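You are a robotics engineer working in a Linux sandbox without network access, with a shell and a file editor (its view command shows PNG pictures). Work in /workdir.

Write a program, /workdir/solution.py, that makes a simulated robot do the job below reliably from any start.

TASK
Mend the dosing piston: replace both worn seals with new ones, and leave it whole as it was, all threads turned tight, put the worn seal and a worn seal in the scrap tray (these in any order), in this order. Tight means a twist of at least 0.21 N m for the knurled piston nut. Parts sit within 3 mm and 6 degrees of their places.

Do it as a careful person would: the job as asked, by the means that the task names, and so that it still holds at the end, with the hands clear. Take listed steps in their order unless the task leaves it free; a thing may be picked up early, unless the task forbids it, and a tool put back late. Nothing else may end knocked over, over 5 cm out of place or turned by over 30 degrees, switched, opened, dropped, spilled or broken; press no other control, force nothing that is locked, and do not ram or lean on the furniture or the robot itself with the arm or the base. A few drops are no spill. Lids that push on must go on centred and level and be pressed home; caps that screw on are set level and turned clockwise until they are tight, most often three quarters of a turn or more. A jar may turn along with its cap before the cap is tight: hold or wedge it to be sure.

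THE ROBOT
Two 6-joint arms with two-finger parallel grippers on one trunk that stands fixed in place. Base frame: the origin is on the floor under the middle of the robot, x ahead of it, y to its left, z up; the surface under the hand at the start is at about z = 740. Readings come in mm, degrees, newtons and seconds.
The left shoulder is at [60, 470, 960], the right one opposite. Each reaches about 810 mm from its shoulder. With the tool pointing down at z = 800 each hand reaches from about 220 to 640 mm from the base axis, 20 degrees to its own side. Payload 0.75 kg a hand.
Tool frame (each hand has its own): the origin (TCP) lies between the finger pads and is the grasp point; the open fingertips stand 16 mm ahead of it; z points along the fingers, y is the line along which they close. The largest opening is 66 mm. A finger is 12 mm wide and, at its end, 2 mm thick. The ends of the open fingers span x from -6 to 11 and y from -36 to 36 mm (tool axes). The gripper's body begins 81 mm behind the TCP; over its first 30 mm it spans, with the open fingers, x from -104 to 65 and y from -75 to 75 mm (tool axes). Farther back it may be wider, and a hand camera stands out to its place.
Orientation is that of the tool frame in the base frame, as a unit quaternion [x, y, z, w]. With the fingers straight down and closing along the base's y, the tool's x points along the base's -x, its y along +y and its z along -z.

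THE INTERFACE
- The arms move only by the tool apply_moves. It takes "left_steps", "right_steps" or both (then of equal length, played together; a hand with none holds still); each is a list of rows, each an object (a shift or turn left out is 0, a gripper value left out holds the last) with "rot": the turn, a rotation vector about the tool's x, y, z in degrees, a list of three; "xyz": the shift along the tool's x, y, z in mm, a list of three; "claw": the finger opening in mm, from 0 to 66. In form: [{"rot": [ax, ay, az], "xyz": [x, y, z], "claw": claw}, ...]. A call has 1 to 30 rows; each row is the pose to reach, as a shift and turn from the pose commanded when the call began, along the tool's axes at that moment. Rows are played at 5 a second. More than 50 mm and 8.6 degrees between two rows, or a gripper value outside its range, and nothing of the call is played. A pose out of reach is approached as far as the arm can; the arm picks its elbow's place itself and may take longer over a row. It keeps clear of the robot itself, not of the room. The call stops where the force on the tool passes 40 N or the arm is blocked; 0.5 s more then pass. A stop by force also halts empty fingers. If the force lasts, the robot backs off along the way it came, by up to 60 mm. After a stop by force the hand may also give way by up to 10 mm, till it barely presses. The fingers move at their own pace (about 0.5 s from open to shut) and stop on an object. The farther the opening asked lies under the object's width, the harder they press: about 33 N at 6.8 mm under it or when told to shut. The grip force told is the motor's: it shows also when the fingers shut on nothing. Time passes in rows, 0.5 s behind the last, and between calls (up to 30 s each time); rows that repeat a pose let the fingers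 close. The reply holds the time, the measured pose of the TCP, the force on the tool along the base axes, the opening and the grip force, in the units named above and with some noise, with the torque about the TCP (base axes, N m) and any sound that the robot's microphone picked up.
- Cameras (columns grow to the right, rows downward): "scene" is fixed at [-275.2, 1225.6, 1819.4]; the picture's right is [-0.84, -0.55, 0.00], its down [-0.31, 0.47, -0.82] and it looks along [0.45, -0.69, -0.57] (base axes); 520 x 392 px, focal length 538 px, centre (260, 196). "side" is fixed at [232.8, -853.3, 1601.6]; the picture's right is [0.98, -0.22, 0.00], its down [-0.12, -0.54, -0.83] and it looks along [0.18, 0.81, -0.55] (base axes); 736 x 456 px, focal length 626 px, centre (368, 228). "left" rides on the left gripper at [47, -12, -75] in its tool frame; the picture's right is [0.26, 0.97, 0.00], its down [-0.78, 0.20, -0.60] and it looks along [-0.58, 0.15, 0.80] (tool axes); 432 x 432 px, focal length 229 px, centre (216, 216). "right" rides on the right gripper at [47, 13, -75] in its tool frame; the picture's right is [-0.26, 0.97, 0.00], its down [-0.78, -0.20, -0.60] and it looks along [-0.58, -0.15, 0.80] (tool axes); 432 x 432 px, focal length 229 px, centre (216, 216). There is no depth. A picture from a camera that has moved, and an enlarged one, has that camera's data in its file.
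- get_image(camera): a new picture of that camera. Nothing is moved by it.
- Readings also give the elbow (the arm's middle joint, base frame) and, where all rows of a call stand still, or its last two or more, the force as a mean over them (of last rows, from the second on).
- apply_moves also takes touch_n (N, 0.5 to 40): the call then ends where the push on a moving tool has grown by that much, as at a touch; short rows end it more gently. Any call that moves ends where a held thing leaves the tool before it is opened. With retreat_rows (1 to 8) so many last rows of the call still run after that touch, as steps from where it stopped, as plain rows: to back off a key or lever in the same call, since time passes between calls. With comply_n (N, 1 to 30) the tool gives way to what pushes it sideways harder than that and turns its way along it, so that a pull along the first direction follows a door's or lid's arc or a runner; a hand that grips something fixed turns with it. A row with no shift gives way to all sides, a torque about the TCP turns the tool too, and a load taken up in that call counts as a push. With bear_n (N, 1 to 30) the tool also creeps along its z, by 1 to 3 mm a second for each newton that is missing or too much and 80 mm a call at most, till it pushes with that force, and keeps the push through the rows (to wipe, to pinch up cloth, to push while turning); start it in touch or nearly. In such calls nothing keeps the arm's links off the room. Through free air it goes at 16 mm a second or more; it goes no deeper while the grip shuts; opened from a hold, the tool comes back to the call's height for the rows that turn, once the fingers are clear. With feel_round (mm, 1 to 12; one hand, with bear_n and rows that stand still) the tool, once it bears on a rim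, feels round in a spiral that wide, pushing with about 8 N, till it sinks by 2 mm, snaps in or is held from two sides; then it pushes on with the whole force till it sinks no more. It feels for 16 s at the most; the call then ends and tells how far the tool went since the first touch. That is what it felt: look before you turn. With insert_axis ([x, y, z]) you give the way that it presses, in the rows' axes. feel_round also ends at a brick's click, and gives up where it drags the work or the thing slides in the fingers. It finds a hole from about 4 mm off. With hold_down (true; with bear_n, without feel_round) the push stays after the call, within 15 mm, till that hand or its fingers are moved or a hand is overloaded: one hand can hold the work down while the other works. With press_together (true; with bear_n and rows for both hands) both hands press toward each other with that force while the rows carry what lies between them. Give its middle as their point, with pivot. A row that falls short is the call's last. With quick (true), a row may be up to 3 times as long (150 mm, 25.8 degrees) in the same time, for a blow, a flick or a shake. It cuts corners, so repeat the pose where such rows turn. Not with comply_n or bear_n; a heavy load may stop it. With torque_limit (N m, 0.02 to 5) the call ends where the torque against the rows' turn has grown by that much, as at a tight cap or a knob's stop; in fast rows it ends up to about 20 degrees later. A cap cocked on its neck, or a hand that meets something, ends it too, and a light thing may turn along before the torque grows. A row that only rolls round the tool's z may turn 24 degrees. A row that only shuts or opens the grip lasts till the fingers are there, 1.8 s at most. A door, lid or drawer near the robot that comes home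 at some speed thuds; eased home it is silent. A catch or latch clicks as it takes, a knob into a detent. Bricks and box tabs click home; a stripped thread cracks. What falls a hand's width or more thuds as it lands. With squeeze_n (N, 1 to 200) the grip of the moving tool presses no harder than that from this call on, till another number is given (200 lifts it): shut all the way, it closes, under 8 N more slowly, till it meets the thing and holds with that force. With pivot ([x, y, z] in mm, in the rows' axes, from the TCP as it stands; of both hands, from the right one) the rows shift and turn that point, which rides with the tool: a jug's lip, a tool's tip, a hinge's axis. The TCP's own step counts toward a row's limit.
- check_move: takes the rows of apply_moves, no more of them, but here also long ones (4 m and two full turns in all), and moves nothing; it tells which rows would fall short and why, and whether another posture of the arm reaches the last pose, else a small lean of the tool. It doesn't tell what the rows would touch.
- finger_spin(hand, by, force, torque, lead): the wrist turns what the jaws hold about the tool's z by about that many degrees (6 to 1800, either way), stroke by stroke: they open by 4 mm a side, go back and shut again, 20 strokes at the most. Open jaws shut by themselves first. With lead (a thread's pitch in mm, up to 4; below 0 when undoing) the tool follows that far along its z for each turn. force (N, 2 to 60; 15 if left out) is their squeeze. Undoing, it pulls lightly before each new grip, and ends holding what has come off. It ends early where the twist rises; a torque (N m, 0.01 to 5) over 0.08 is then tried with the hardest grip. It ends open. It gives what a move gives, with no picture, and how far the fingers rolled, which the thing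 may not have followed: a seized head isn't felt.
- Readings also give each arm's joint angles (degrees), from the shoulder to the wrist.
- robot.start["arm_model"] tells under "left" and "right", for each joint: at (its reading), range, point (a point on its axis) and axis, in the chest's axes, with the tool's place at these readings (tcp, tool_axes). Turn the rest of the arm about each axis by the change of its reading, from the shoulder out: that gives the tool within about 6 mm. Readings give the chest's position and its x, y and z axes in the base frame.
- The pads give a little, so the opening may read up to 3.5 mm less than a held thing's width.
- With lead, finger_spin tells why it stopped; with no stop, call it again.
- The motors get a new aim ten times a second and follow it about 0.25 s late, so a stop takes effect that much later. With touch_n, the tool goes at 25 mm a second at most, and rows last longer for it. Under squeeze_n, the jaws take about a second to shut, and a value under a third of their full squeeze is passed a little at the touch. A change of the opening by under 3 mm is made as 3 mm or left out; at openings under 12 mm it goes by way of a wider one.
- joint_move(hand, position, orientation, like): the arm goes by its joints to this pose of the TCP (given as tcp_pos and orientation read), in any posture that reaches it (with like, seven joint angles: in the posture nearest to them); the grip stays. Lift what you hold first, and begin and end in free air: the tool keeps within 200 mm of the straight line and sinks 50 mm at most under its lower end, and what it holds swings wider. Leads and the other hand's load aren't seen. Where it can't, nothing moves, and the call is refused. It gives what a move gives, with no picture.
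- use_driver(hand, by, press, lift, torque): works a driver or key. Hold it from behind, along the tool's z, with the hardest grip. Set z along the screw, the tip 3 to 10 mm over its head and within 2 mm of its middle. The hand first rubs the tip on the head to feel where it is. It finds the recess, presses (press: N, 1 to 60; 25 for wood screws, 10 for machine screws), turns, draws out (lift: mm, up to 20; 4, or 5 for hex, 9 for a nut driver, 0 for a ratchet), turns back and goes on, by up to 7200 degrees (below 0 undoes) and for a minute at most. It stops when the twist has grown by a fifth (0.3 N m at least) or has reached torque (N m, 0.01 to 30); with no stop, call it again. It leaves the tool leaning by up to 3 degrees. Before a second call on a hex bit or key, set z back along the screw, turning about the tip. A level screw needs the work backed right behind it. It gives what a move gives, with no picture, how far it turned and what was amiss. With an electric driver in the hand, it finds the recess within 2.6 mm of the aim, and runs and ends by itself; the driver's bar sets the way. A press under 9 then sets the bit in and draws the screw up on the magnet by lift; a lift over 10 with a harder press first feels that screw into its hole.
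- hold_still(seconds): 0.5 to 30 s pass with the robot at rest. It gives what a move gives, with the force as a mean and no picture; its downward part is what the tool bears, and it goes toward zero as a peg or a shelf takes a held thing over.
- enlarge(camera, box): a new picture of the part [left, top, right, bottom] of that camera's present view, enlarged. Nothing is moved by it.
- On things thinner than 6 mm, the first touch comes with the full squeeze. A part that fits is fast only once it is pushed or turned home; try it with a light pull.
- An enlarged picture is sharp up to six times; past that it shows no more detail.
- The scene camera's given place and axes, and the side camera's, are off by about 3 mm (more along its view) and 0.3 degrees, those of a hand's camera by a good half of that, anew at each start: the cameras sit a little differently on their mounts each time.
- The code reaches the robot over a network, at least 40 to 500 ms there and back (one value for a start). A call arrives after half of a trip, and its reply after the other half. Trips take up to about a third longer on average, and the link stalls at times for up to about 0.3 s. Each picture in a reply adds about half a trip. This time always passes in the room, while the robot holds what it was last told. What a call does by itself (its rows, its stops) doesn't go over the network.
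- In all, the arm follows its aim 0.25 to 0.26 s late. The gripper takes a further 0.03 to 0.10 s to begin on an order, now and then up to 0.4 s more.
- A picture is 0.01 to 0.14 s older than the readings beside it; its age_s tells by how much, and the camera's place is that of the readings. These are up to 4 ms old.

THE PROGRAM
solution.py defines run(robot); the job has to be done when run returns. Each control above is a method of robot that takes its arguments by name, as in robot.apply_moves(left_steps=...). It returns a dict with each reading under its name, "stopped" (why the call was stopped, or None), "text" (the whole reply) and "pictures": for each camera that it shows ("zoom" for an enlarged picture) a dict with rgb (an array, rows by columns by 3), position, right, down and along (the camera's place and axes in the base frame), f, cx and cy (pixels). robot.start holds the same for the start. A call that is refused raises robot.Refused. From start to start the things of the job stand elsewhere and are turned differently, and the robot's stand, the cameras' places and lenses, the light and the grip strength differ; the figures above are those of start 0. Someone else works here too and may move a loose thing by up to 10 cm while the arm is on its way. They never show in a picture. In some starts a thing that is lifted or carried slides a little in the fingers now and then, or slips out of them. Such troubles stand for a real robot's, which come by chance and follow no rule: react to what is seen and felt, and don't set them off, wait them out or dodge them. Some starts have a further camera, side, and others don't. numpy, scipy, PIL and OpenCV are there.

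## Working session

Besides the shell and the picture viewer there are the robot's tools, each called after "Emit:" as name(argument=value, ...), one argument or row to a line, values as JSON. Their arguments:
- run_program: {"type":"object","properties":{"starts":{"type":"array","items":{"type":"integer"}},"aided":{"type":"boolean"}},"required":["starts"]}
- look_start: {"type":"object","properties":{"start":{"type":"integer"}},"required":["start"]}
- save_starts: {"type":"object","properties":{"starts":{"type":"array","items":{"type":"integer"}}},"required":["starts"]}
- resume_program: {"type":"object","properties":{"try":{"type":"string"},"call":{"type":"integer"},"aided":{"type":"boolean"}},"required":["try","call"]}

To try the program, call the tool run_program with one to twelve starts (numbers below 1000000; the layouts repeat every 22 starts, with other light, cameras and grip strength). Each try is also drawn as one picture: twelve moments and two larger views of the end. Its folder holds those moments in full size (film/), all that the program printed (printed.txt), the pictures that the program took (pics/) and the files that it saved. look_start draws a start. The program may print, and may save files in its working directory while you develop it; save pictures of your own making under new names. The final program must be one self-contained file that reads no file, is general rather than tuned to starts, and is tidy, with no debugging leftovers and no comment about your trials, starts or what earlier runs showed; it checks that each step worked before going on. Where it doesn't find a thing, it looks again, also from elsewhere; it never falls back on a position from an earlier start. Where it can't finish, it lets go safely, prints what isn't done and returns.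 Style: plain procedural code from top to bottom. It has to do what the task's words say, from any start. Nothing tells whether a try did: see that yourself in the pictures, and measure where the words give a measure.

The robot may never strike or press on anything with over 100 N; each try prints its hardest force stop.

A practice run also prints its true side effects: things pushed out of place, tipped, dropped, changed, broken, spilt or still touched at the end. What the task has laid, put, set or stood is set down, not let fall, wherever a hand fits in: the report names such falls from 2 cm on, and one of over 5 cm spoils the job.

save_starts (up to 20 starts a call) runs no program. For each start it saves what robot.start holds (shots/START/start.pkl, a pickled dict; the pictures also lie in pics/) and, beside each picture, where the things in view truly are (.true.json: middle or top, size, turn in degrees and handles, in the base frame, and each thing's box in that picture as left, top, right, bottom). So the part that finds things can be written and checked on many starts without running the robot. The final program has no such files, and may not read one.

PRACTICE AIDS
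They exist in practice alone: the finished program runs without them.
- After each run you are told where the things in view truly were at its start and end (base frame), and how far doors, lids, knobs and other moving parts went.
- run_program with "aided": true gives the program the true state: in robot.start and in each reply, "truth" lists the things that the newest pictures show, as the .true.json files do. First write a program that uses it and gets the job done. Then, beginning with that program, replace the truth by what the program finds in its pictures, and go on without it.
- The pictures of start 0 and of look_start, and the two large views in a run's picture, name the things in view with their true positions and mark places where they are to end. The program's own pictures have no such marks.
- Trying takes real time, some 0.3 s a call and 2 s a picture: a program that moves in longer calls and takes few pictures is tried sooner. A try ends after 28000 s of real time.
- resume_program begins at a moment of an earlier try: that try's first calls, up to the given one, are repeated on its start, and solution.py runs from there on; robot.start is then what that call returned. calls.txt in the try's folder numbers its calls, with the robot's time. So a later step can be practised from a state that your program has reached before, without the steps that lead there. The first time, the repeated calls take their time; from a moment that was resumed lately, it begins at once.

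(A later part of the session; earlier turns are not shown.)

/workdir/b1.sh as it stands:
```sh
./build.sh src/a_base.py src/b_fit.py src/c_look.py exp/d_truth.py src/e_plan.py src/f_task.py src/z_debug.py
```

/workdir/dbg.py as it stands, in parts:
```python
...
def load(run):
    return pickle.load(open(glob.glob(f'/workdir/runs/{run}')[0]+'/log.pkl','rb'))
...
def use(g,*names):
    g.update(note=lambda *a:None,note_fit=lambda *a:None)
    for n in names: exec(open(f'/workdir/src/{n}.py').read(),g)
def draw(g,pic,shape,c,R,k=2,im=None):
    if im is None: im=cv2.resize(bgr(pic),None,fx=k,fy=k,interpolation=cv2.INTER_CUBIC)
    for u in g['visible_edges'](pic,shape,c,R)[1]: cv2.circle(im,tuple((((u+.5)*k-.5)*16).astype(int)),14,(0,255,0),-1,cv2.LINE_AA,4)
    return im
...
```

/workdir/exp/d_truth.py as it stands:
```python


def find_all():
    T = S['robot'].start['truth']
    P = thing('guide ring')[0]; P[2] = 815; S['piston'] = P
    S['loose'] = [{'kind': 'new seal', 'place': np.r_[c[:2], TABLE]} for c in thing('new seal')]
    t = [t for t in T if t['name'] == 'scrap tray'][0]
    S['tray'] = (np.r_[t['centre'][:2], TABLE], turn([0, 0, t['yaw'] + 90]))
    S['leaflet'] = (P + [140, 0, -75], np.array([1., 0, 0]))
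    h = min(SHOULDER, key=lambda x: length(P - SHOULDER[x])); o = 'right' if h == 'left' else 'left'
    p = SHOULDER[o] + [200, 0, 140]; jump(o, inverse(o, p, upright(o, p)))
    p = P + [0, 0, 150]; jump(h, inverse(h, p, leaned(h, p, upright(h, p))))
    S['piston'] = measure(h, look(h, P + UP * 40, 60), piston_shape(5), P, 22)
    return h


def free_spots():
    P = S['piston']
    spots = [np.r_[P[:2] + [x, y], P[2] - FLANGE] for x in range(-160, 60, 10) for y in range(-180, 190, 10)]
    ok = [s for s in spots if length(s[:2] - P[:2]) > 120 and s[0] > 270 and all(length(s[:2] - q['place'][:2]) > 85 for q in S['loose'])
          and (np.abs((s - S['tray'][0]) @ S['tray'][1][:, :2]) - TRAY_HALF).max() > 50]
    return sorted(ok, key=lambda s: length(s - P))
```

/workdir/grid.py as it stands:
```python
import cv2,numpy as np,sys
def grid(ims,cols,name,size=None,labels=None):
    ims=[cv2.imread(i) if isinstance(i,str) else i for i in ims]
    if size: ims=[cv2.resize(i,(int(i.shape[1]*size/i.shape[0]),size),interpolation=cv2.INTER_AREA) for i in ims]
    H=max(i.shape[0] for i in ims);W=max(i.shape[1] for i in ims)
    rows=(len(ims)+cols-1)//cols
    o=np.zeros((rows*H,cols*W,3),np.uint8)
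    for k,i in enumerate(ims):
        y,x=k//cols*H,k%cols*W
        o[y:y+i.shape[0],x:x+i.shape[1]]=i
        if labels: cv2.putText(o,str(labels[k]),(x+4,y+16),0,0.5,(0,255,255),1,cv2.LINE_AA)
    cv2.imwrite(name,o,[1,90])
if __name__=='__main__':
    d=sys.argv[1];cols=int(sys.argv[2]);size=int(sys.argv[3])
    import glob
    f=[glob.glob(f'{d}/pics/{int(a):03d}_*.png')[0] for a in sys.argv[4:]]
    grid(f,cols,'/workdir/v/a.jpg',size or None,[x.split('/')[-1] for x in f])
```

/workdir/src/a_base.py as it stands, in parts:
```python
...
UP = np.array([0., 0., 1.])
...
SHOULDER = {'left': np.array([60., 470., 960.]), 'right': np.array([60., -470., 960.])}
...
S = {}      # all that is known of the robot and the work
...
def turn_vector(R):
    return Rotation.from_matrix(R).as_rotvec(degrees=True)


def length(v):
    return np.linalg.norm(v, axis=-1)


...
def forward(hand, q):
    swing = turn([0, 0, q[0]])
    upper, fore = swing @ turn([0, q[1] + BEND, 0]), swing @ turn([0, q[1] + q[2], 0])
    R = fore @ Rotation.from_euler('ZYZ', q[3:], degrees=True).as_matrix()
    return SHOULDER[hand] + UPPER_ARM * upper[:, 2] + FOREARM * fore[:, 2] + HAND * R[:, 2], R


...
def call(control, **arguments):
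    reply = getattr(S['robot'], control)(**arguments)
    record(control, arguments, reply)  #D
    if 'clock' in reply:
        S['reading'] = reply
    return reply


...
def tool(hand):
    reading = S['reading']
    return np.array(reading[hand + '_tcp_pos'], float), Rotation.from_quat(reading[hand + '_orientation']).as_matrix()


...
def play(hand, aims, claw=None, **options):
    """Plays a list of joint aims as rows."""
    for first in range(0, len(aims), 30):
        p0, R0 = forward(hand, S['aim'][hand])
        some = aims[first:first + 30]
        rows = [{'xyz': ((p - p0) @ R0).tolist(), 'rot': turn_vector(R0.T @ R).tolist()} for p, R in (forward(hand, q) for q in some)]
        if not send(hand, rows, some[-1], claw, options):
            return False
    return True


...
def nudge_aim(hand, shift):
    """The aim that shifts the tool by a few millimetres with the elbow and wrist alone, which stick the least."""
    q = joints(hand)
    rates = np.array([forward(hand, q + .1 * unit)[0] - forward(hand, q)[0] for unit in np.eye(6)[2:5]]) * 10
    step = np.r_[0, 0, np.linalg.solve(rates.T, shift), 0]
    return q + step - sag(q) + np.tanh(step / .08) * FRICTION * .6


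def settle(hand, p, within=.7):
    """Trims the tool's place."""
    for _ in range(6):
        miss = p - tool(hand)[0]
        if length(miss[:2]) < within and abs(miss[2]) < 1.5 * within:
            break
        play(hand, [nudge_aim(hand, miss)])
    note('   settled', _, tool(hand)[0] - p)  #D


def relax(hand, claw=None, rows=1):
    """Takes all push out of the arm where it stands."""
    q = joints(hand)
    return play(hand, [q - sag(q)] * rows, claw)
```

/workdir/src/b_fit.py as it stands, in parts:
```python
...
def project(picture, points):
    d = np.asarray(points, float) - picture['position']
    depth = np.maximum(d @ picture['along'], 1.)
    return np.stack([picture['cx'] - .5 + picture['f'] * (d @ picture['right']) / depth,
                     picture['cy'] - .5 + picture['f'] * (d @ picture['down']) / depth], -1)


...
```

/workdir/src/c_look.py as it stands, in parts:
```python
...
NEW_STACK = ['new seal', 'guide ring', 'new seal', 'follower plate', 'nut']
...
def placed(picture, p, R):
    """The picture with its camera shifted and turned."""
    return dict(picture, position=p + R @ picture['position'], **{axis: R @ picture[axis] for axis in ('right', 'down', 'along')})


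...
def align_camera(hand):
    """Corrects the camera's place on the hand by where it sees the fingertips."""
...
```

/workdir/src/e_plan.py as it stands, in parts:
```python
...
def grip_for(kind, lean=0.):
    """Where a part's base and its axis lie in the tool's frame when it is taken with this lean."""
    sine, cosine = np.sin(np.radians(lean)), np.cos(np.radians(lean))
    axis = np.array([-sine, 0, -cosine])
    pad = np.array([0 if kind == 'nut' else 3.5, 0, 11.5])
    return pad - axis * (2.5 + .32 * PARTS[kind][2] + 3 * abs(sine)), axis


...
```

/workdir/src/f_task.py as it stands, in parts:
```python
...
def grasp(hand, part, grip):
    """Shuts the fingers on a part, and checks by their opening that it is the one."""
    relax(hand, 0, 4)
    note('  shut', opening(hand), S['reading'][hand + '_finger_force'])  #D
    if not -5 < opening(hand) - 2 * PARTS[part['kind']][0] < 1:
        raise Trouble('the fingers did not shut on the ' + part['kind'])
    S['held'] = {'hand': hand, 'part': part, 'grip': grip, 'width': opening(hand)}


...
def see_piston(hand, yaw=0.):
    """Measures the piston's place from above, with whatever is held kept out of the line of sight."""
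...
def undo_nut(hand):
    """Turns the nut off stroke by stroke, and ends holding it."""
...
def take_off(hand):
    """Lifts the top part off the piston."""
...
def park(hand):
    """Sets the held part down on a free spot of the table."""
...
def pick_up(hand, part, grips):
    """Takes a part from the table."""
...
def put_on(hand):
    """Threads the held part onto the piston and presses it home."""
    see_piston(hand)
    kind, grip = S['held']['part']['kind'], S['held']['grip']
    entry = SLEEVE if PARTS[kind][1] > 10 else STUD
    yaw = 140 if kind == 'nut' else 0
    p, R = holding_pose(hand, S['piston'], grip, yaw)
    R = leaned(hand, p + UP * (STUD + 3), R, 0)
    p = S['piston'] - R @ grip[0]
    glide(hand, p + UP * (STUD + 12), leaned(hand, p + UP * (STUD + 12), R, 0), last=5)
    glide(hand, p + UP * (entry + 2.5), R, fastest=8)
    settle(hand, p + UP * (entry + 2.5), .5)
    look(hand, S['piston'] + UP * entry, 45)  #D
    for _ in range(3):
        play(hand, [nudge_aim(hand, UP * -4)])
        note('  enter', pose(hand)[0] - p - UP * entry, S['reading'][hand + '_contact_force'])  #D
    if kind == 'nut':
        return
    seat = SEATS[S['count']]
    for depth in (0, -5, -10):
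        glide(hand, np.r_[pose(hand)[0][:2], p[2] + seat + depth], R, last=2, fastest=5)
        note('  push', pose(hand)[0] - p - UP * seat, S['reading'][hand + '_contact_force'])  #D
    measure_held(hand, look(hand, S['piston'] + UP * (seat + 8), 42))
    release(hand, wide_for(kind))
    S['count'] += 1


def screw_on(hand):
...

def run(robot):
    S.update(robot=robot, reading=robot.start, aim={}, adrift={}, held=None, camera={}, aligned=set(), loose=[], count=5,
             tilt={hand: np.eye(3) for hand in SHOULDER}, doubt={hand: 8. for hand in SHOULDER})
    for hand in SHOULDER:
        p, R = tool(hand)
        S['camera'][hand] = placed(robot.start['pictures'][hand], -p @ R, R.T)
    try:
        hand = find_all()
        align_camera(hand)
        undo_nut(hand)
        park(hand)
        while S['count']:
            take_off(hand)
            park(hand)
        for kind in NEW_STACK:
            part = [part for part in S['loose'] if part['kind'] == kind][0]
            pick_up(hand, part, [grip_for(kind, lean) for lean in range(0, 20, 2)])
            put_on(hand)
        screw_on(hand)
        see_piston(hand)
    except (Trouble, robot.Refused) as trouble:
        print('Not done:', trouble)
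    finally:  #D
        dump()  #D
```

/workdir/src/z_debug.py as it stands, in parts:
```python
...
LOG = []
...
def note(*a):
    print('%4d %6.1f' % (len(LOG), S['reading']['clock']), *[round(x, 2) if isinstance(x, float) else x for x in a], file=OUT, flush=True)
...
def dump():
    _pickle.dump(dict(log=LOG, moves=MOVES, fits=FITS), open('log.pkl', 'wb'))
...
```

```bash
cd /workdir; cat runs/014_start6/log.txt; echo; tail -25 runs/014_start10/log.txt
```

```text
   3    3.6   measure [ 3.92  2.94 -2.25] [ 1.58 -1.12] 0.73
   5    5.5   fingers 34.0 [-0.8  -0.07  2.33] 0.88
   7    7.3   fingers 49.9 [-0.83 -0.06  2.35] 0.91
   9    9.0   fingers 66.0 [-0.96 -0.    2.67] 0.93
  11   11.2   measure [ 0.56 -0.39  3.39] [-0.24 -0.01] 0.75
  14   15.4   nut [-0.74 -0.03 -0.88] 0.83 [-0.7  -0.69 66.59] [-0.03  0.03]
  14   15.4    settled 0 [ 0.04 -0.66 -0.65]
  15   17.4   shut 28.5 32.9
  16   20.7   turned -149.1 28.2
  20   26.1   nut [-0.48  0.43  0.2 ] 0.83 [ 0.6  -0.99 67.99] [ 0.18 -0.11]
  21   27.5    settled 1 [ 0.18  0.38 -0.03]
  22   29.0   shut 28.1 32.5
  23   32.5   turned -149.4 27.9
  27   38.0   nut [-0.58  0.49  1.56] 0.83 [-0.    0.41 69.59] [0.13 0.35]
  27   38.0    settled 0 [ 0.58 -0.08 -0.08]
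  28   39.9   shut 28.9 32.8
  29   43.4   turned -149.1 28.9
  33   48.6   nut [-1.13  0.71  2.86] 0.85 [-0.   -0.49 71.09] [0.08 0.02]
  34   50.0    settled 1 [ 0.22 -0.1   0.21]
  35   51.5   shut 28.9 32.7
  36   55.0   turned -149.4 28.9
  40   60.3   nut [-0.51  0.    3.94] 0.84 [-0.6   0.61 72.59] [-0.12  0.27]
  40   60.3    settled 0 [-0.1   0.61  0.53]
  41   62.2   shut 27.8 32.7
  42   65.5   turned -149.1 27.8
  46   70.8   nut [-0.97  0.52  5.34] 0.86 [-0.1   0.21 74.29] [0.21 0.12]
  46   70.8    settled 0 [ 0.87 -0.31  0.83]
  47   72.8   shut 28.5 33.1
  48   76.1   turned -149.0 28.1
  50   77.9   pulled 0.2
  54   83.3   nut [-0.46  0.31  6.48] 0.83 [ 0.2  -1.19 75.79] [-0.01  0.26]
  56   85.6    settled 2 [ 0.66 -0.5  -0.1 ]
  57   87.1   shut 29.1 32.8
  58   90.4   turned -149.1 29.1
  60   92.2   pulled 0.2
  64   97.4   nut [-0.33  0.22  7.89] 0.85 [-0.3  -0.29 75.89] [-0.52  0.78]
  64   97.4    settled 0 [ 0.02 -0.51 -0.12]
  65   99.9   shut 28.5 33.0
  66  103.2   turned -149.3 28.5
  68  105.0   pulled 6.0
  70  106.1   held [-1.76  0.1  18.65] [-1.76  0.1  -0.47] [ 0.52 -0.9 ] 0.81
  70  106.1 park nut [493.4  231.59 741.01] 14.78 70
  73  113.4   down [ 0.32 -0.09 -0.17]
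  79  122.4   measure [-0.59  0.85 -0.72] [0.2  0.12] 0.68
  80  124.6    settled 0 [ 0.33 -0.31  0.7 ]
  81  126.1   shut 45.1 32.7
  82  127.8   lifted [-0.6  0.8 25. ]
  84  128.9   held [ 4.24  0.13 17.56] [0.74 0.13 0.04] [-0.31 -0.03] 0.78
  84  128.9 park follower plate [293.01  82.1  740.28] 7.6 -40
  87  135.7   down [-0.04  0.67  0.23]
  93  143.3   measure [0.06 0.19 0.36] [-0.01 -0.14] 0.75
  95  146.6    settled 1 [0.19 0.29 0.64]
  96  148.1   shut 48.8 32.5
  97  150.2   lifted [-0.1  0.7 38.8]
  99  151.3   held [ 3.52  0.13 18.19] [0.02 0.13 0.67] [-0.06  0.17] 0.74
  99  151.3 park worn seal [302.85 282.3  740.64] 2.76 -10
 102  157.8   down [-1.17  1.21 -0.63]
 108  165.2   measure [-0.03 -0.21  0.08] [-0.24 -0.33] 0.67
 110  168.5    settled 1 [ 0.56  0.11 -0.14]
 111  170.0   shut 47.9 32.8
 112  172.7   lifted [ 0.5  0.3 53.6]
 114  173.8   held [ 3.44  0.12 18.99] [-0.06  0.12 -0.13] [-0.4   0.01] 0.75

  43   60.4   turned -149.1 27.8
  47   65.5   nut [-0.17 -0.06  6.33] 0.81 [ 1.04 -0.89 75.25] [ 0.4  -0.01]
  48   66.6    settled 1 [-0.39  0.07 -0.49]
  49   68.0   shut 28.8 33.5
  50   71.1   turned -149.2 28.6
  52   72.7   pulled 0.2
  56   77.6   nut [-0.26 -0.22  7.61] 0.82 [ 0.94 -0.09 75.65] [0.09 0.37]
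  62   82.5    settled 5 [ 1.   -0.17  0.13]
  63   83.9   shut 29.1 33.6
  64   87.0   turned -149.1 29.1
  66   88.6   pulled 0.2
  70   93.5   nut [-0.12 -0.35  8.89] 0.8 [ 0.34 -1.09 77.45] [-0.46  0.55]
  70   93.5    settled 0 [ 0.46 -0.73  0.45]
  71   95.1   shut 28.2 33.4
  72   98.3   turned -149.3 28.1
  74   99.8   pulled 9.0
  76  100.8   held [-0.77  0.14 19.69] [-0.77  0.14  0.57] [ 0.31 -0.69] 0.74
  76  100.8 park nut [334.26  64.49 738.55] 6.78 -10
  79  110.2   down [ 1.72 -0.03 -0.04]
  85  116.5   measure [ 0.17 -0.19  0.04] [ 0.02 -0.01] 0.65
  92  123.1    settled 5 [ 1.02 -0.69  2.39]
  93  124.5   shut 45.1 32.9
  94  126.1   lifted [-0.1  0.1 25.2]
  96  127.1   held [ 5.09  0.21 19.7 ] [1.59 0.21 2.18] [-0.18 -0.16] 0.78
  96  127.1 park follower plate [494.41 234.27 738.59] 13.42 80
```

```bash
cd /workdir; python3 - <<'E'
s=open('src/a_base.py').read()
s=s.replace('''    """Plays a list of joint aims as rows."""
''','''    """Plays a list of joint aims as rows."""
    steps, aims = zip([S['aim'][hand]] + aims, aims), []
    for q0, q1 in steps:
        (p0, R0), (p1, R1) = forward(hand, q0), forward(hand, q1)
        aims += list(np.linspace(q0, q1, int(max(length(p1 - p0) / 46, length(turn_vector(R0.T @ R1)) / 8.2)) + 2)[1:])
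''')
s=s.replace('''    for _ in range(6):
        miss = p - tool(hand)[0]
        if length(miss[:2]) < within and abs(miss[2]) < 1.5 * within:
            break
        play(hand, [nudge_aim(hand, miss)])
''','''    owed = np.zeros(3)
    for _ in range(6):
        miss = p - tool(hand)[0]
        if length(miss[:2]) < within and abs(miss[2]) < 1.5 * within:
            break
        play(hand, [nudge_aim(hand, miss + owed)])
        owed = np.clip(owed + .6 * (p - tool(hand)[0]), -3, 3)
''')
open('src/a_base.py','w').write(s)
s=open('exp/d_truth.py').read()
s=s.replace("range(-160, 60, 10) for y in range(-180, 190, 10)","range(-180, 90, 10) for y in range(-180, 200, 10)").replace("> 120 and s[0] > 270","> 100 and s[0] > 250").replace("> 85","> 70").replace(".max() > 50",".max() > 42")
open('exp/d_truth.py','w').write(s)
E
bash b1.sh
```

```text
(no output)
```

Emit:
run_program(
  starts=[6,10],
  aided=true,
)

```text
start 6: the program ran to its end; ended at 235 s after 149 calls; force stops 0; side effects: dp seal0 is still touched; picture: runs/015_start6/film.png
truly, at the start (base frame, mm): new seal middle [421.0, -54.0, 745.0], turned 124.0 degrees; guide ring middle [442.0, 113.0, 834.0], turned -90.0 degrees; new seal middle [338.0, -4.0, 745.0], turned 103.0 degrees; follower plate middle [442.0, 113.0, 858.0], turned -90.0 degrees; knurled piston nut middle [442.0, 113.0, 872.0], turned -90.0 degrees; worn seal middle [442.0, 113.0, 820.0], turned -90.0 degrees; worn seal middle [442.0, 113.0, 847.0], turned -90.0 degrees; scrap top [364.0, 200.0, 744.0], turned -56.0 degrees; white spares box left front ear middle [330.0, -165.0, 741.0], turned to -0.0 degrees (shut 90.0, open 0.0); white spares box left side middle [422.0, -165.0, 741.0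], turned to -0.0 degrees (shut 90.0, open 0.0); scrap tray middle [364.0, 200.0, 754.0], turned -56.0 degrees; white spares box inner wall middle [273.0, -272.0, 741.0], turned to -0.0 degrees (shut 90.0, open 0.0); white spares box wall top middle [301.0, -272.0, 741.0], turned to -0.0 degrees (shut 90.0, open 0.0); white spares box front wall middle [330.0, -272.0, 741.0], turned to -0.0 degrees (shut 90.0, open 0.0); white spares box left back ear middle [514.0, -166.0, 741.0], turned to 0.0 degrees (shut 90.0, open 0.0); white spares box middle [422.0, -272.0, 741.0], turned -90.0 degrees
truly, at the end (base frame, mm): new seal middle [421.0, -54.0, 746.0], turned 125.0 degrees; guide ring middle [271.0, 115.0, 748.0], turned 155.0 degrees; new seal middle [338.0, -4.0, 745.0], turned 103.0 degrees; follower plate middle [343.0, 73.0, 745.0], turned -171.0 degrees; knurled piston nut middle [514.0, 192.0, 748.0], turned -63.0 degrees; worn seal middle [271.0, 22.0, 745.0], turned -41.0 degrees; worn seal middle [463.0, 262.0, 745.0], turned -23.0 degrees; scrap top [364.0, 200.0, 744.0], turned -56.0 degrees; white spares box left side middle [422.0, -165.0, 741.0], turned to -0.0 degrees (shut 90.0, open 0.0); white spares box left front ear middle [330.0, -165.0, 741.0], turned to -0.0 degrees (shut 90.0, open 0.0); white spares box left back ear middle [514.0, -166.0, 741.0], turned to 0.0 degrees (shut 90.0, open 0.0); white spares box middle [422.0, -272.0, 741.0], turned -90.0 degrees; white spares box left lid wing middle [605.0, -177.0, 741.0], turned to 0.0 degrees (shut 90.0, open 0.0); white spares box front wall middle [330.0, -272.0, 741.0], turned to -0.0 degrees (shut 90.0, open 0.0); white spares box back wall middle [515.0, -272.0, 741.0], turned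 to -0.0 degrees (shut 90.0, open 0.0); white spares box wall top middle [301.0, -272.0, 741.0], turned to -0.0 degrees (shut 90.0, open 0.0)
truly, parts that move: white spares box left front ear turns from 90 (shut) to 0 (open) degrees: -0 at the start, -0 to -0 on the way, -0 at the end; white spares box left side turns from 90 (shut) to 0 (open) degrees: -0 at the start, -0 to -0 on the way, -0 at the end; white spares box inner wall turns from 90 (shut) to 0 (open) degrees: -0 at the start, -0 to -0 on the way, -0 at the end; white spares box wall top turns from 90 (shut) to 0 (open) degrees: -0 at the start, -0 to -0 on the way, -0 at the end; white spares box front wall turns from 90 (shut) to 0 (open) degrees: -0 at the start, -0 to -0 on the way, -0 at the end; white spares box left back ear turns from 90 (shut) to 0 (open) degrees: 0 at the start, 0 to 0 on the way, 0 at the end; white spares box right front ear turns from 90 (shut) to 0 (open) degrees: -0 at the start, -0 to -0 on the way, -0 at the end; white spares box right side turns from 90 (shut) to 0 (open) degrees: -0 at the start, -0 to -0 on the way, -0 at the end
Not done: the fingers did not shut on the new seal

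start 10: the program ran to its end; ended at 210 s after 150 calls; force stops 0; side effects: none; picture: runs/015_start10/film.png
truly, at the start (base frame, mm): new seal middle [485.0, -15.0, 745.0], turned -97.0 degrees; guide ring middle [442.0, 113.0, 834.0], turned -90.0 degrees; new seal middle [404.0, 12.0, 745.0], turned -171.0 degrees; follower plate middle [442.0, 113.0, 858.0], turned -90.0 degrees; knurled piston nut middle [442.0, 113.0, 872.0], turned -90.0 degrees; worn seal middle [442.0, 113.0, 820.0], turned -90.0 degrees; worn seal middle [442.0, 113.0, 847.0], turned -90.0 degrees; scrap top [348.0, 220.0, 744.0], turned -53.0 degrees; scrap tray middle [348.0, 220.0, 754.0], turned -53.0 degrees; white spares box left front ear middle [330.0, -165.0, 741.0], turned to -0.0 degrees (shut 90.0, open 0.0); coil plug middle [377.0, 393.0, 754.0], turned -90.0 degrees; knurled coil nut middle [312.0, 393.0, 748.0], turned 90.0 degrees; bronze silencer middle [454.0, 417.0, 770.0], turned -90.0 degrees; white spares box left side middle [422.0, -165.0, 741.0], turned to -0.0 degrees (shut 90.0, open 0.0); pressure gauge middle [510.0, 417.0, 778.0], turned -90.0 degrees; coil plug middle [377.0, 453.0, 754.0], turned -90.0 degrees
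truly, at the end (base frame, mm): new seal middle [437.0, -73.0, 745.0], turned -94.0 degrees; guide ring middle [466.0, 252.0, 748.0], turned -44.0 degrees; new seal middle [404.0, 12.0, 745.0], turned -171.0 degrees; follower plate middle [516.0, 191.0, 745.0], turned -138.0 degrees; knurled piston nut middle [342.0, 92.0, 748.0], turned -5.0 degrees; worn seal middle [271.0, 112.0, 745.0], turned -25.0 degrees; worn seal middle [332.0, 22.0, 745.0], turned 165.0 degrees; scrap top [348.0, 220.0, 744.0], turned -53.0 degrees; white spares box left side middle [422.0, -165.0, 741.0], turned to -0.0 degrees (shut 90.0, open 0.0); white spares box left back ear middle [514.0, -166.0, 741.0], turned to 0.0 degrees (shut 90.0, open 0.0); white spares box left front ear middle [330.0, -165.0, 741.0], turned to -0.0 degrees (shut 90.0, open 0.0); white spares box left lid wing middle [605.0, -177.0, 741.0], turned to 0.0 degrees (shut 90.0, open 0.0); white spares box middle [422.0, -272.0, 741.0], turned -90.0 degrees; white spares box back wall middle [515.0, -272.0, 741.0], turned to -0.0 degrees (shut 90.0, open 0.0); white spares box front wall middle [330.0, -272.0, 741.0], turned to -0.0 degrees (shut 90.0, open 0.0); white spares box lid middle [602.0, -272.0, 741.0], turned to -0.0 degrees (shut 90.0, open 0.0)
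truly, parts that move: white spares box left front ear turns from 90 (shut) to 0 (open) degrees: -0 at the start, -0 to -0 on the way, -0 at the end; white spares box left side turns from 90 (shut) to 0 (open) degrees: -0 at the start, -0 to -0 on the way, -0 at the end; white spares box right front ear turns from 90 (shut) to 0 (open) degrees: -0 at the start, -0 to -0 on the way, -0 at the end; white spares box left back ear turns from 90 (shut) to 0 (open) degrees: 0 at the start, 0 to 0 on the way, 0 at the end; white spares box front wall turns from 90 (shut) to 0 (open) degrees: -0 at the start, -0 to -0 on the way, -0 at the end; white spares box wall top turns from 90 (shut) to 0 (open) degrees: -0 at the start, -0 to -0 on the way, -0 at the end; white spares box inner wall turns from 90 (shut) to 0 (open) degrees: -0 at the start, -0 to -0 on the way, -0 at the end; white spares box left lid wing turns from 90 (shut) to 0 (open) degrees: 0 at the start, 0 to 0 on the way, 0 at the end
Not done: the new seal is not where it was
```

```bash
cd /workdir; tail -12 runs/015_start6/log.txt; echo; tail -12 runs/015_start10/log.txt; cat > fits.py <<'E'
import sys
from dbg import *
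use(globals(),'a_base','b_fit')
def show(run,sel,cols=3,size=500):
    D=load(run); ims=[];lab=[]
    for n in sel:
        l=D['log'][n-1]; p=list(l[3].values())[0]; rgb=cv2.imdecode(p['rgb'],1); im=cv2.resize(rgb[:,:,::-1],None,fx=2,fy=2,interpolation=cv2.INTER_CUBIC); t=str(n)
        for f in D['fits']:
            if f['n']==n:
                pic=dict(f['cam'],rgb=rgb)
                if f['mask'] is not None: pic['mask']=cv2.imdecode(f['mask'],0)
                sh=dict(f['shape'],edges=f['shape']['edges'].astype(float))
                try: draw(globals(),pic,sh,f['best'][0],f['best'][1],2,im)
                except Exception as e: print(e)
                t+=' q%.2f'%f['best'][2]
        ims.append(im);lab.append(t)
    grid(ims,cols,'v/a.jpg',size,lab)
if __name__=='__main__':
    sel=[int(a) for a in sys.argv[2:]]; show(sys.argv[1],sel,min(4,len(sel)),400 if len(sel)>3 else 500)
E

```

```text
 129  202.9   measure [-0.96 -1.02 -0.  ] [-0.02  0.16] 0.71
 131  206.2    settled 1 [ 0.48  0.45 -0.2 ]
 132  207.7   shut 48.8 33.4
 133  210.6   lifted [-1.   0.6 65.4]
 135  211.6   held [ 3.07  0.07 17.08] [-0.43  0.07 -0.44] [-0.75  0.58] 0.73
 135  211.6 park worn seal [271.56  21.65 740.48] 23.25 70
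 138  218.9   down [-0.22 -0.47  0.3 ]
 140  221.1 pick new seal [421. -54. 740.] 56.01 -13.86 0
 145  228.9   measure [-0.3  -0.45  0.66] [ 0.52 -0.15] 0.82
 147  231.0   measure [-0.    0.24 -0.51] [0.13 0.04] 0.86
 148  233.0    settled 0 [-0.17 -0.72  1.2 ]
 149  235.0   shut 39.4 29.9

 123  170.3 park guide ring [463.94 254.35 739.3 ] 53.86 30
 126  176.4   down [ 2.23 -0.85  0.85]
 132  183.3   measure [-0.38  0.39 -0.64] [0.03 0.21] 0.68
 134  186.2    settled 1 [ 0.22  0.09 -0.08]
 135  187.6   shut 48.6 32.7
 136  190.3   lifted [-0.1 -1.3 65.5]
 138  191.3   held [ 3.41  0.18 17.13] [-0.09  0.18 -0.39] [-0.17  0.35] 0.76
 138  191.3 park worn seal [273.91 114.69 738.66] 14.34 80
 141  198.3   down [-0.15  1.07  0.  ]
 143  200.3 pick new seal [485. -15. 740.] 73.51 -17.71 10
 148  207.6   measure [-26.69 -30.76  -2.51] [0.38 0.31] 0.8
 150  209.7   measure [-1.63  6.45 -2.62] [-0.55 -0.41] 0.06
```

```bash
cd /workdir; python3 fits.py 015_start10 148 150; cp v/a.jpg v/c.jpg; ls runs/015_start6 runs/015_start6/film; python3 - <<'E'
from dbg import *
D=load('015_start10')
for i in range(140,150):
    l=D['log'][i]; t=l[2].get('truth')
    print(i+1,l[0],l[2].get('clock'),l[4]['left_tcp_pos'],[x['centre'] for x in t if x['name']=='new seal'] if t else None)
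D=load('015_start6'); print(D['log'][-1][2]['text'])
E
```

```text
runs/015_start6:
calls.txt
film
film.png
log.pkl
log.txt
pics
printed.txt
solution.py

runs/015_start6/film:
00_0s.png
01_17s.png
02_33s.png
03_49s.png
04_65s.png
05_84s.png
06_98s.png
07_122s.png
08_146s.png
09_174s.png
10_205s.png
11_235s.png
141 apply_moves 198.3 [277.6, 115.4, 778.8] [[485.0, -15.0, 745.0], [404.0, 12.0, 745.0]]
142 apply_moves 199.1 [277.0, 116.7, 755.8] [[485.0, -15.0, 745.0], [404.0, 12.0, 745.0]]
143 apply_moves 200.3 [276.9, 116.7, 755.8] [[485.0, -15.0, 745.0], [404.0, 12.0, 745.0]]
144 apply_moves 201.3 [276.9, 116.6, 755.8] [[485.0, -15.0, 745.0], [404.0, 12.0, 745.0]]
145 apply_moves 202.8 [277.8, 114.9, 786.0] [[485.0, -15.0, 745.0], [404.0, 12.0, 745.0]]
146 apply_moves 205.6 [275.8, 116.1, 923.0] [[485.0, -15.0, 745.0], [404.0, 12.0, 745.0]]
147 apply_moves 207.6 [485.4, -15.6, 923.8] [[466.0, -38.0, 746.0], [404.0, 12.0, 745.0]]
148 enlarge None [485.9, -14.9, 814.4] [[454.0, -53.0, 746.0], [404.0, 12.0, 745.0]]
149 apply_moves 209.7 [485.9, -14.9, 814.4] [[437.0, -73.0, 745.0], [404.0, 12.0, 745.0]]
150 enlarge None [458.6, -47.5, 773.5] [[437.0, -73.0, 745.0], [404.0, 12.0, 745.0]]
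clock: 235.0
left_tcp_pos: [420.7, -56.7, 759.8]
left_orientation: [0.465, 0.876, -0.041, 0.119]
left_contact_force: [4.1, -6.6, 1.5]
left_mean force: [3.25, -5.08, 1.64]
left_ft_torque: [0.12, 0.05, 0.02]
left_gripper_width: 39.4
left_finger_force: 29.9
left_joint angles: [56.3, 66.1, 0.0, 38.2, -2.7, 61.5, 1.3]
left_elbow: [225.9, 222.1, 1027.0]
right_tcp_pos: [259.8, -470.1, 1101.6]
right_orientation: [0.0, 1.0, -0.001, 0.001]
right_contact_force: [0.0, -0.4, -1.2]
right_mean force: [-0.01, 0.12, -0.07]
right_ft_torque: [-0.01, 0.01, 0.01]
right_gripper_width: 66.0
right_finger_force: 0.1
right_joint angles: [0.1, -29.6, 0.0, 109.8, -0.1, 99.7, 0.0]
right_elbow: [-36.2, -470.0, 1249.9]
left joints allow a turn about the tool's z of: [170.0, -170.0]
chest position: [-0.1, -0.0, 960.1]
chest axes: [[1.0, 0.0, 0.0001], [0.0, 1.0, 0.0], [-0.0001, 0.0, 1.0]]
```

View /workdir/v/c.jpg

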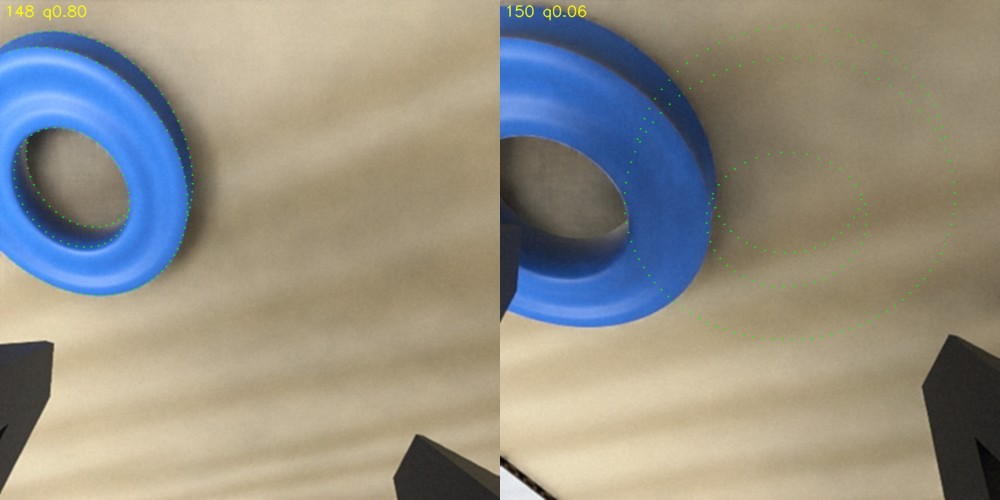

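View /workdir/runs/015_start6/film.png

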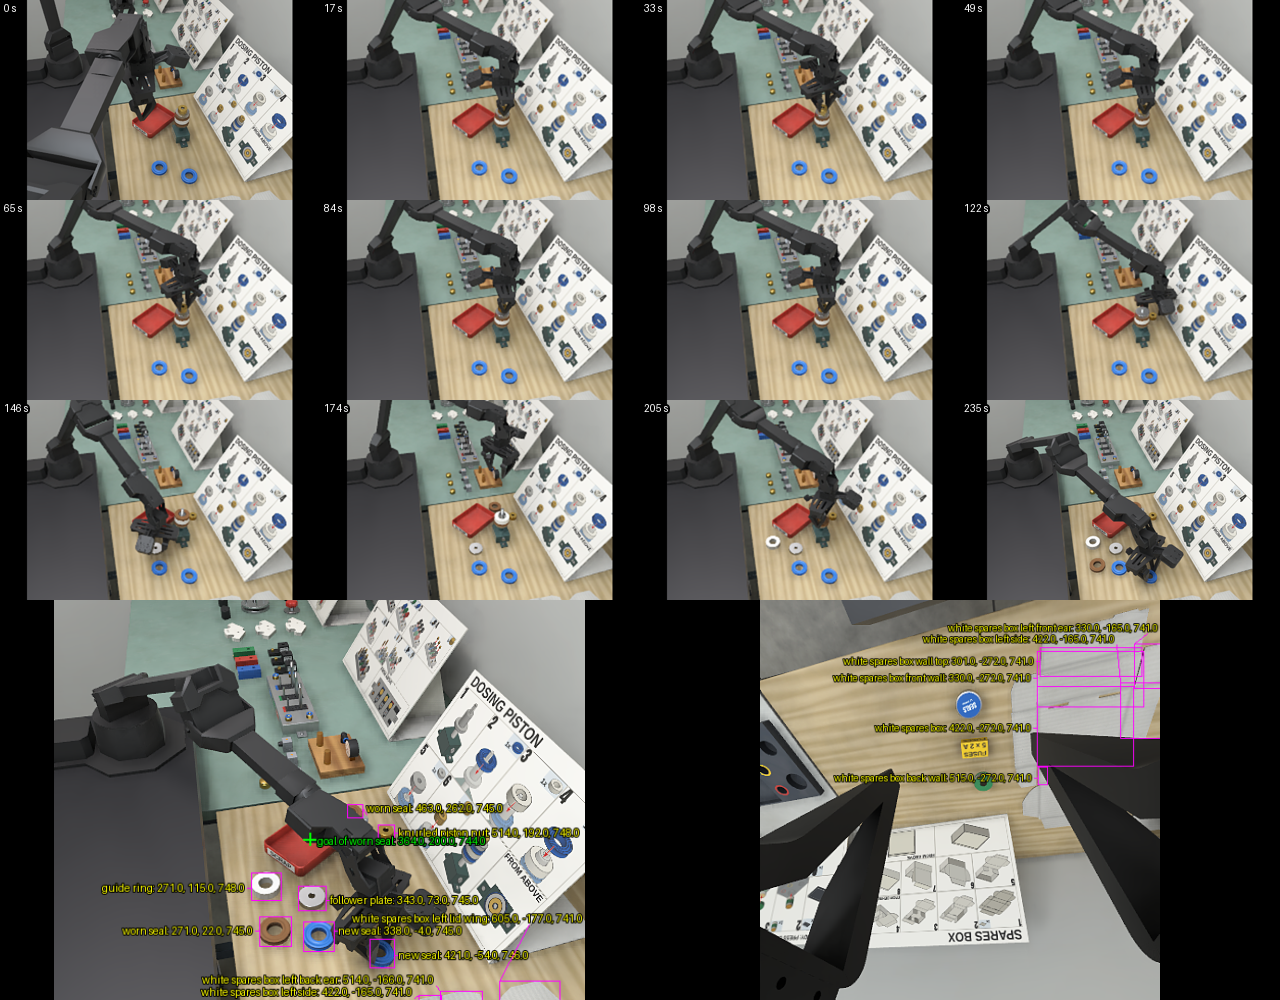

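```bash
cd /workdir; python3 - <<'E'
s=open('src/z_debug.py').read()
s+='''def checkpoint(name):
    note('CHECKPOINT', name)
    _pickle.dump({k: v for k, v in S.items() if k != 'robot'}, open('cp_%d.pkl' % (len(LOG) + BASE[0]), 'wb'))
BASE = [0]
def resumed(robot):
    if robot.start['clock'] < 5: return False
    f = open('/workdir/resume.txt').read().split()
    S.update(_pickle.load(open('/workdir/runs/%s/cp_%s.pkl' % tuple(f[:2]), 'rb')), robot=robot); BASE[0] = int(f[1])
    return True
def truth(tag):
    r = call('enlarge', camera='side' if 'side' in S['cameras'] else 'scene', box=side_box())
    note('    TRUTH', tag, [(t['name'][:5], t['centre'], t['tilt']) for t in r.get('truth', []) if 'centre' in t and 'tilt' in t and np.hypot(*(np.array(t['centre'][:2]) - S['piston'][:2])) < 50])
def side_box():
    c = S['cameras'].get('side', S['cameras']['scene']); u = project(c, S['piston'] + UP * 35); r = 33
    return [int(u[0] - r), int(u[1] - r), int(u[0] + r), int(u[1] + r)]
'''
open('src/z_debug.py','w').write(s)
s=open('src/a_base.py').read()
s=s.replace('''def relax(hand, claw=None, rows=1):''','''def relax(hand, claw=None, rows=1, **options):''').replace("* rows, claw)","* rows, claw, **options)")
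open('src/a_base.py','w').write(s)
s=open('src/f_task.py').read()
s=s.replace("    relax(hand, 0, 4)\n","    soft = part['kind'] == 'new seal'\n    relax(hand, 0, 9 if soft else 4, squeeze_n=5 if soft else 200)\n")
s=s.replace("if not -5 <","if not -6 <")
a=s.index('def run(robot)')
s=s[:a]+'''def run(robot):
  if not resumed(robot):
    S.update(robot=robot, reading=robot.start, aim={}, adrift={}, held=None, camera={}, aligned=set(), loose=[], count=5, stripped=False,
             tilt={hand: np.eye(3) for hand in SHOULDER}, doubt={hand: 8. for hand in SHOULDER}, cameras=robot.start['pictures'])
    for hand in SHOULDER:
        p, R = tool(hand)
        S['camera'][hand] = placed(robot.start['pictures'][hand], -p @ R, R.T)
    S['hand'] = find_all()
  if 1:
    try:
        hand = S['hand']
        if not S['stripped']:
            align_camera(hand)
            undo_nut(hand)
            park(hand)
            while S['count']:
                take_off(hand)
                park(hand)
            S['stripped'] = True
        for kind in NEW_STACK[S['count']:]:
            checkpoint(kind)
            part = [part for part in S['loose'] if part['kind'] == kind][-1]
            pick_up(hand, part, [grip_for(kind, lean) for lean in range(0, 20, 2)])
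            put_on(hand)
            truth('put')
        screw_on(hand)
        see_piston(hand)
    except (Trouble, robot.Refused) as trouble:
        print('Not done:', trouble)
    finally:  #D
        dump()  #D
'''
s=s.replace("    if kind == 'nut':\n        return\n","    truth('entered')  #D\n    if kind == 'nut':\n        return\n")
open('src/f_task.py','w').write(s)
E
bash b1.sh
```

```text
(no output)
```

Emit:
run_program(
  starts=[6],
  aided=true,
)

```text
start 6: the program ran to its end; ended at 520 s after 350 calls; force stops 0; side effects: dp nut is still touched; picture: runs/016_start6/film.png
truly, at the start (base frame, mm): new seal middle [421.0, -54.0, 745.0], turned 124.0 degrees; guide ring middle [442.0, 113.0, 834.0], turned -90.0 degrees; new seal middle [338.0, -4.0, 745.0], turned 103.0 degrees; follower plate middle [442.0, 113.0, 858.0], turned -90.0 degrees; knurled piston nut middle [442.0, 113.0, 872.0], turned -90.0 degrees; worn seal middle [442.0, 113.0, 820.0], turned -90.0 degrees; worn seal middle [442.0, 113.0, 847.0], turned -90.0 degrees; scrap top [364.0, 200.0, 744.0], turned -56.0 degrees; white spares box left front ear middle [330.0, -165.0, 741.0], turned to -0.0 degrees (shut 90.0, open 0.0); white spares box left side middle [422.0, -165.0, 741.0], turned to -0.0 degrees (shut 90.0, open 0.0); scrap tray middle [364.0, 200.0, 754.0], turned -56.0 degrees; white spares box inner wall middle [273.0, -272.0, 741.0], turned to -0.0 degrees (shut 90.0, open 0.0); white spares box wall top middle [301.0, -272.0, 741.0], turned to -0.0 degrees (shut 90.0, open 0.0); white spares box front wall middle [330.0, -272.0, 741.0], turned to -0.0 degrees (shut 90.0, open 0.0); white spares box left back ear middle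 [514.0, -166.0, 741.0], turned to 0.0 degrees (shut 90.0, open 0.0); white spares box middle [422.0, -272.0, 741.0], turned -90.0 degrees
truly, at the end (base frame, mm): new seal middle [442.0, 112.0, 847.0], turned 129.0 degrees; guide ring middle [442.0, 112.0, 834.0], turned 84.0 degrees; new seal middle [442.0, 112.0, 820.0], turned 116.0 degrees; follower plate middle [442.0, 113.0, 858.0], turned -113.0 degrees; knurled piston nut middle [442.0, 112.0, 871.0], turned 65.0 degrees; worn seal middle [272.0, 23.0, 745.0], turned -81.0 degrees; worn seal middle [473.0, 252.0, 745.0], turned -14.0 degrees; scrap top [364.0, 200.0, 744.0], turned -56.0 degrees; scrap tray middle [364.0, 200.0, 754.0], turned -56.0 degrees; piston leaflet middle [664.0, 105.0, 873.0], turned -87.0 degrees; coil plug middle [377.0, 393.0, 754.0], turned -90.0 degrees; bronze silencer middle [454.0, 417.0, 770.0], turned -90.0 degrees; pressure gauge middle [510.0, 417.0, 778.0], turned -90.0 degrees; knurled coil nut middle [312.0, 393.0, 748.0], turned 90.0 degrees; white spares box left side middle [422.0, -165.0, 741.0], turned to -0.0 degrees (shut 90.0, open 0.0); white spares box left back ear middle [514.0, -166.0, 741.0], turned to 0.0 degrees (shut 90.0, open 0.0)
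truly, parts that move: white spares box left front ear turns from 90 (shut) to 0 (open) degrees: -0 at the start, -0 to -0 on the way, -0 at the end; white spares box left side turns from 90 (shut) to 0 (open) degrees: -0 at the start, -0 to -0 on the way, -0 at the end; white spares box inner wall turns from 90 (shut) to 0 (open) degrees: -0 at the start, -0 to -0 on the way, -0 at the end; white spares box wall top turns from 90 (shut) to 0 (open) degrees: -0 at the start, -0 to -0 on the way, -0 at the end; white spares box front wall turns from 90 (shut) to 0 (open) degrees: -0 at the start, -0 to -0 on the way, -0 at the end; white spares box left back ear turns from 90 (shut) to 0 (open) degrees: 0 at the start, 0 to 0 on the way, 0 at the end; white spares box right front ear turns from 90 (shut) to 0 (open) degrees: -0 at the start, -0 to -0 on the way, -0 at the end; white spares box right side turns from 90 (shut) to 0 (open) degrees: -0 at the start, -0 to -0 on the way, -0 at the end
Not done: the nut slipped out of the fingers
```

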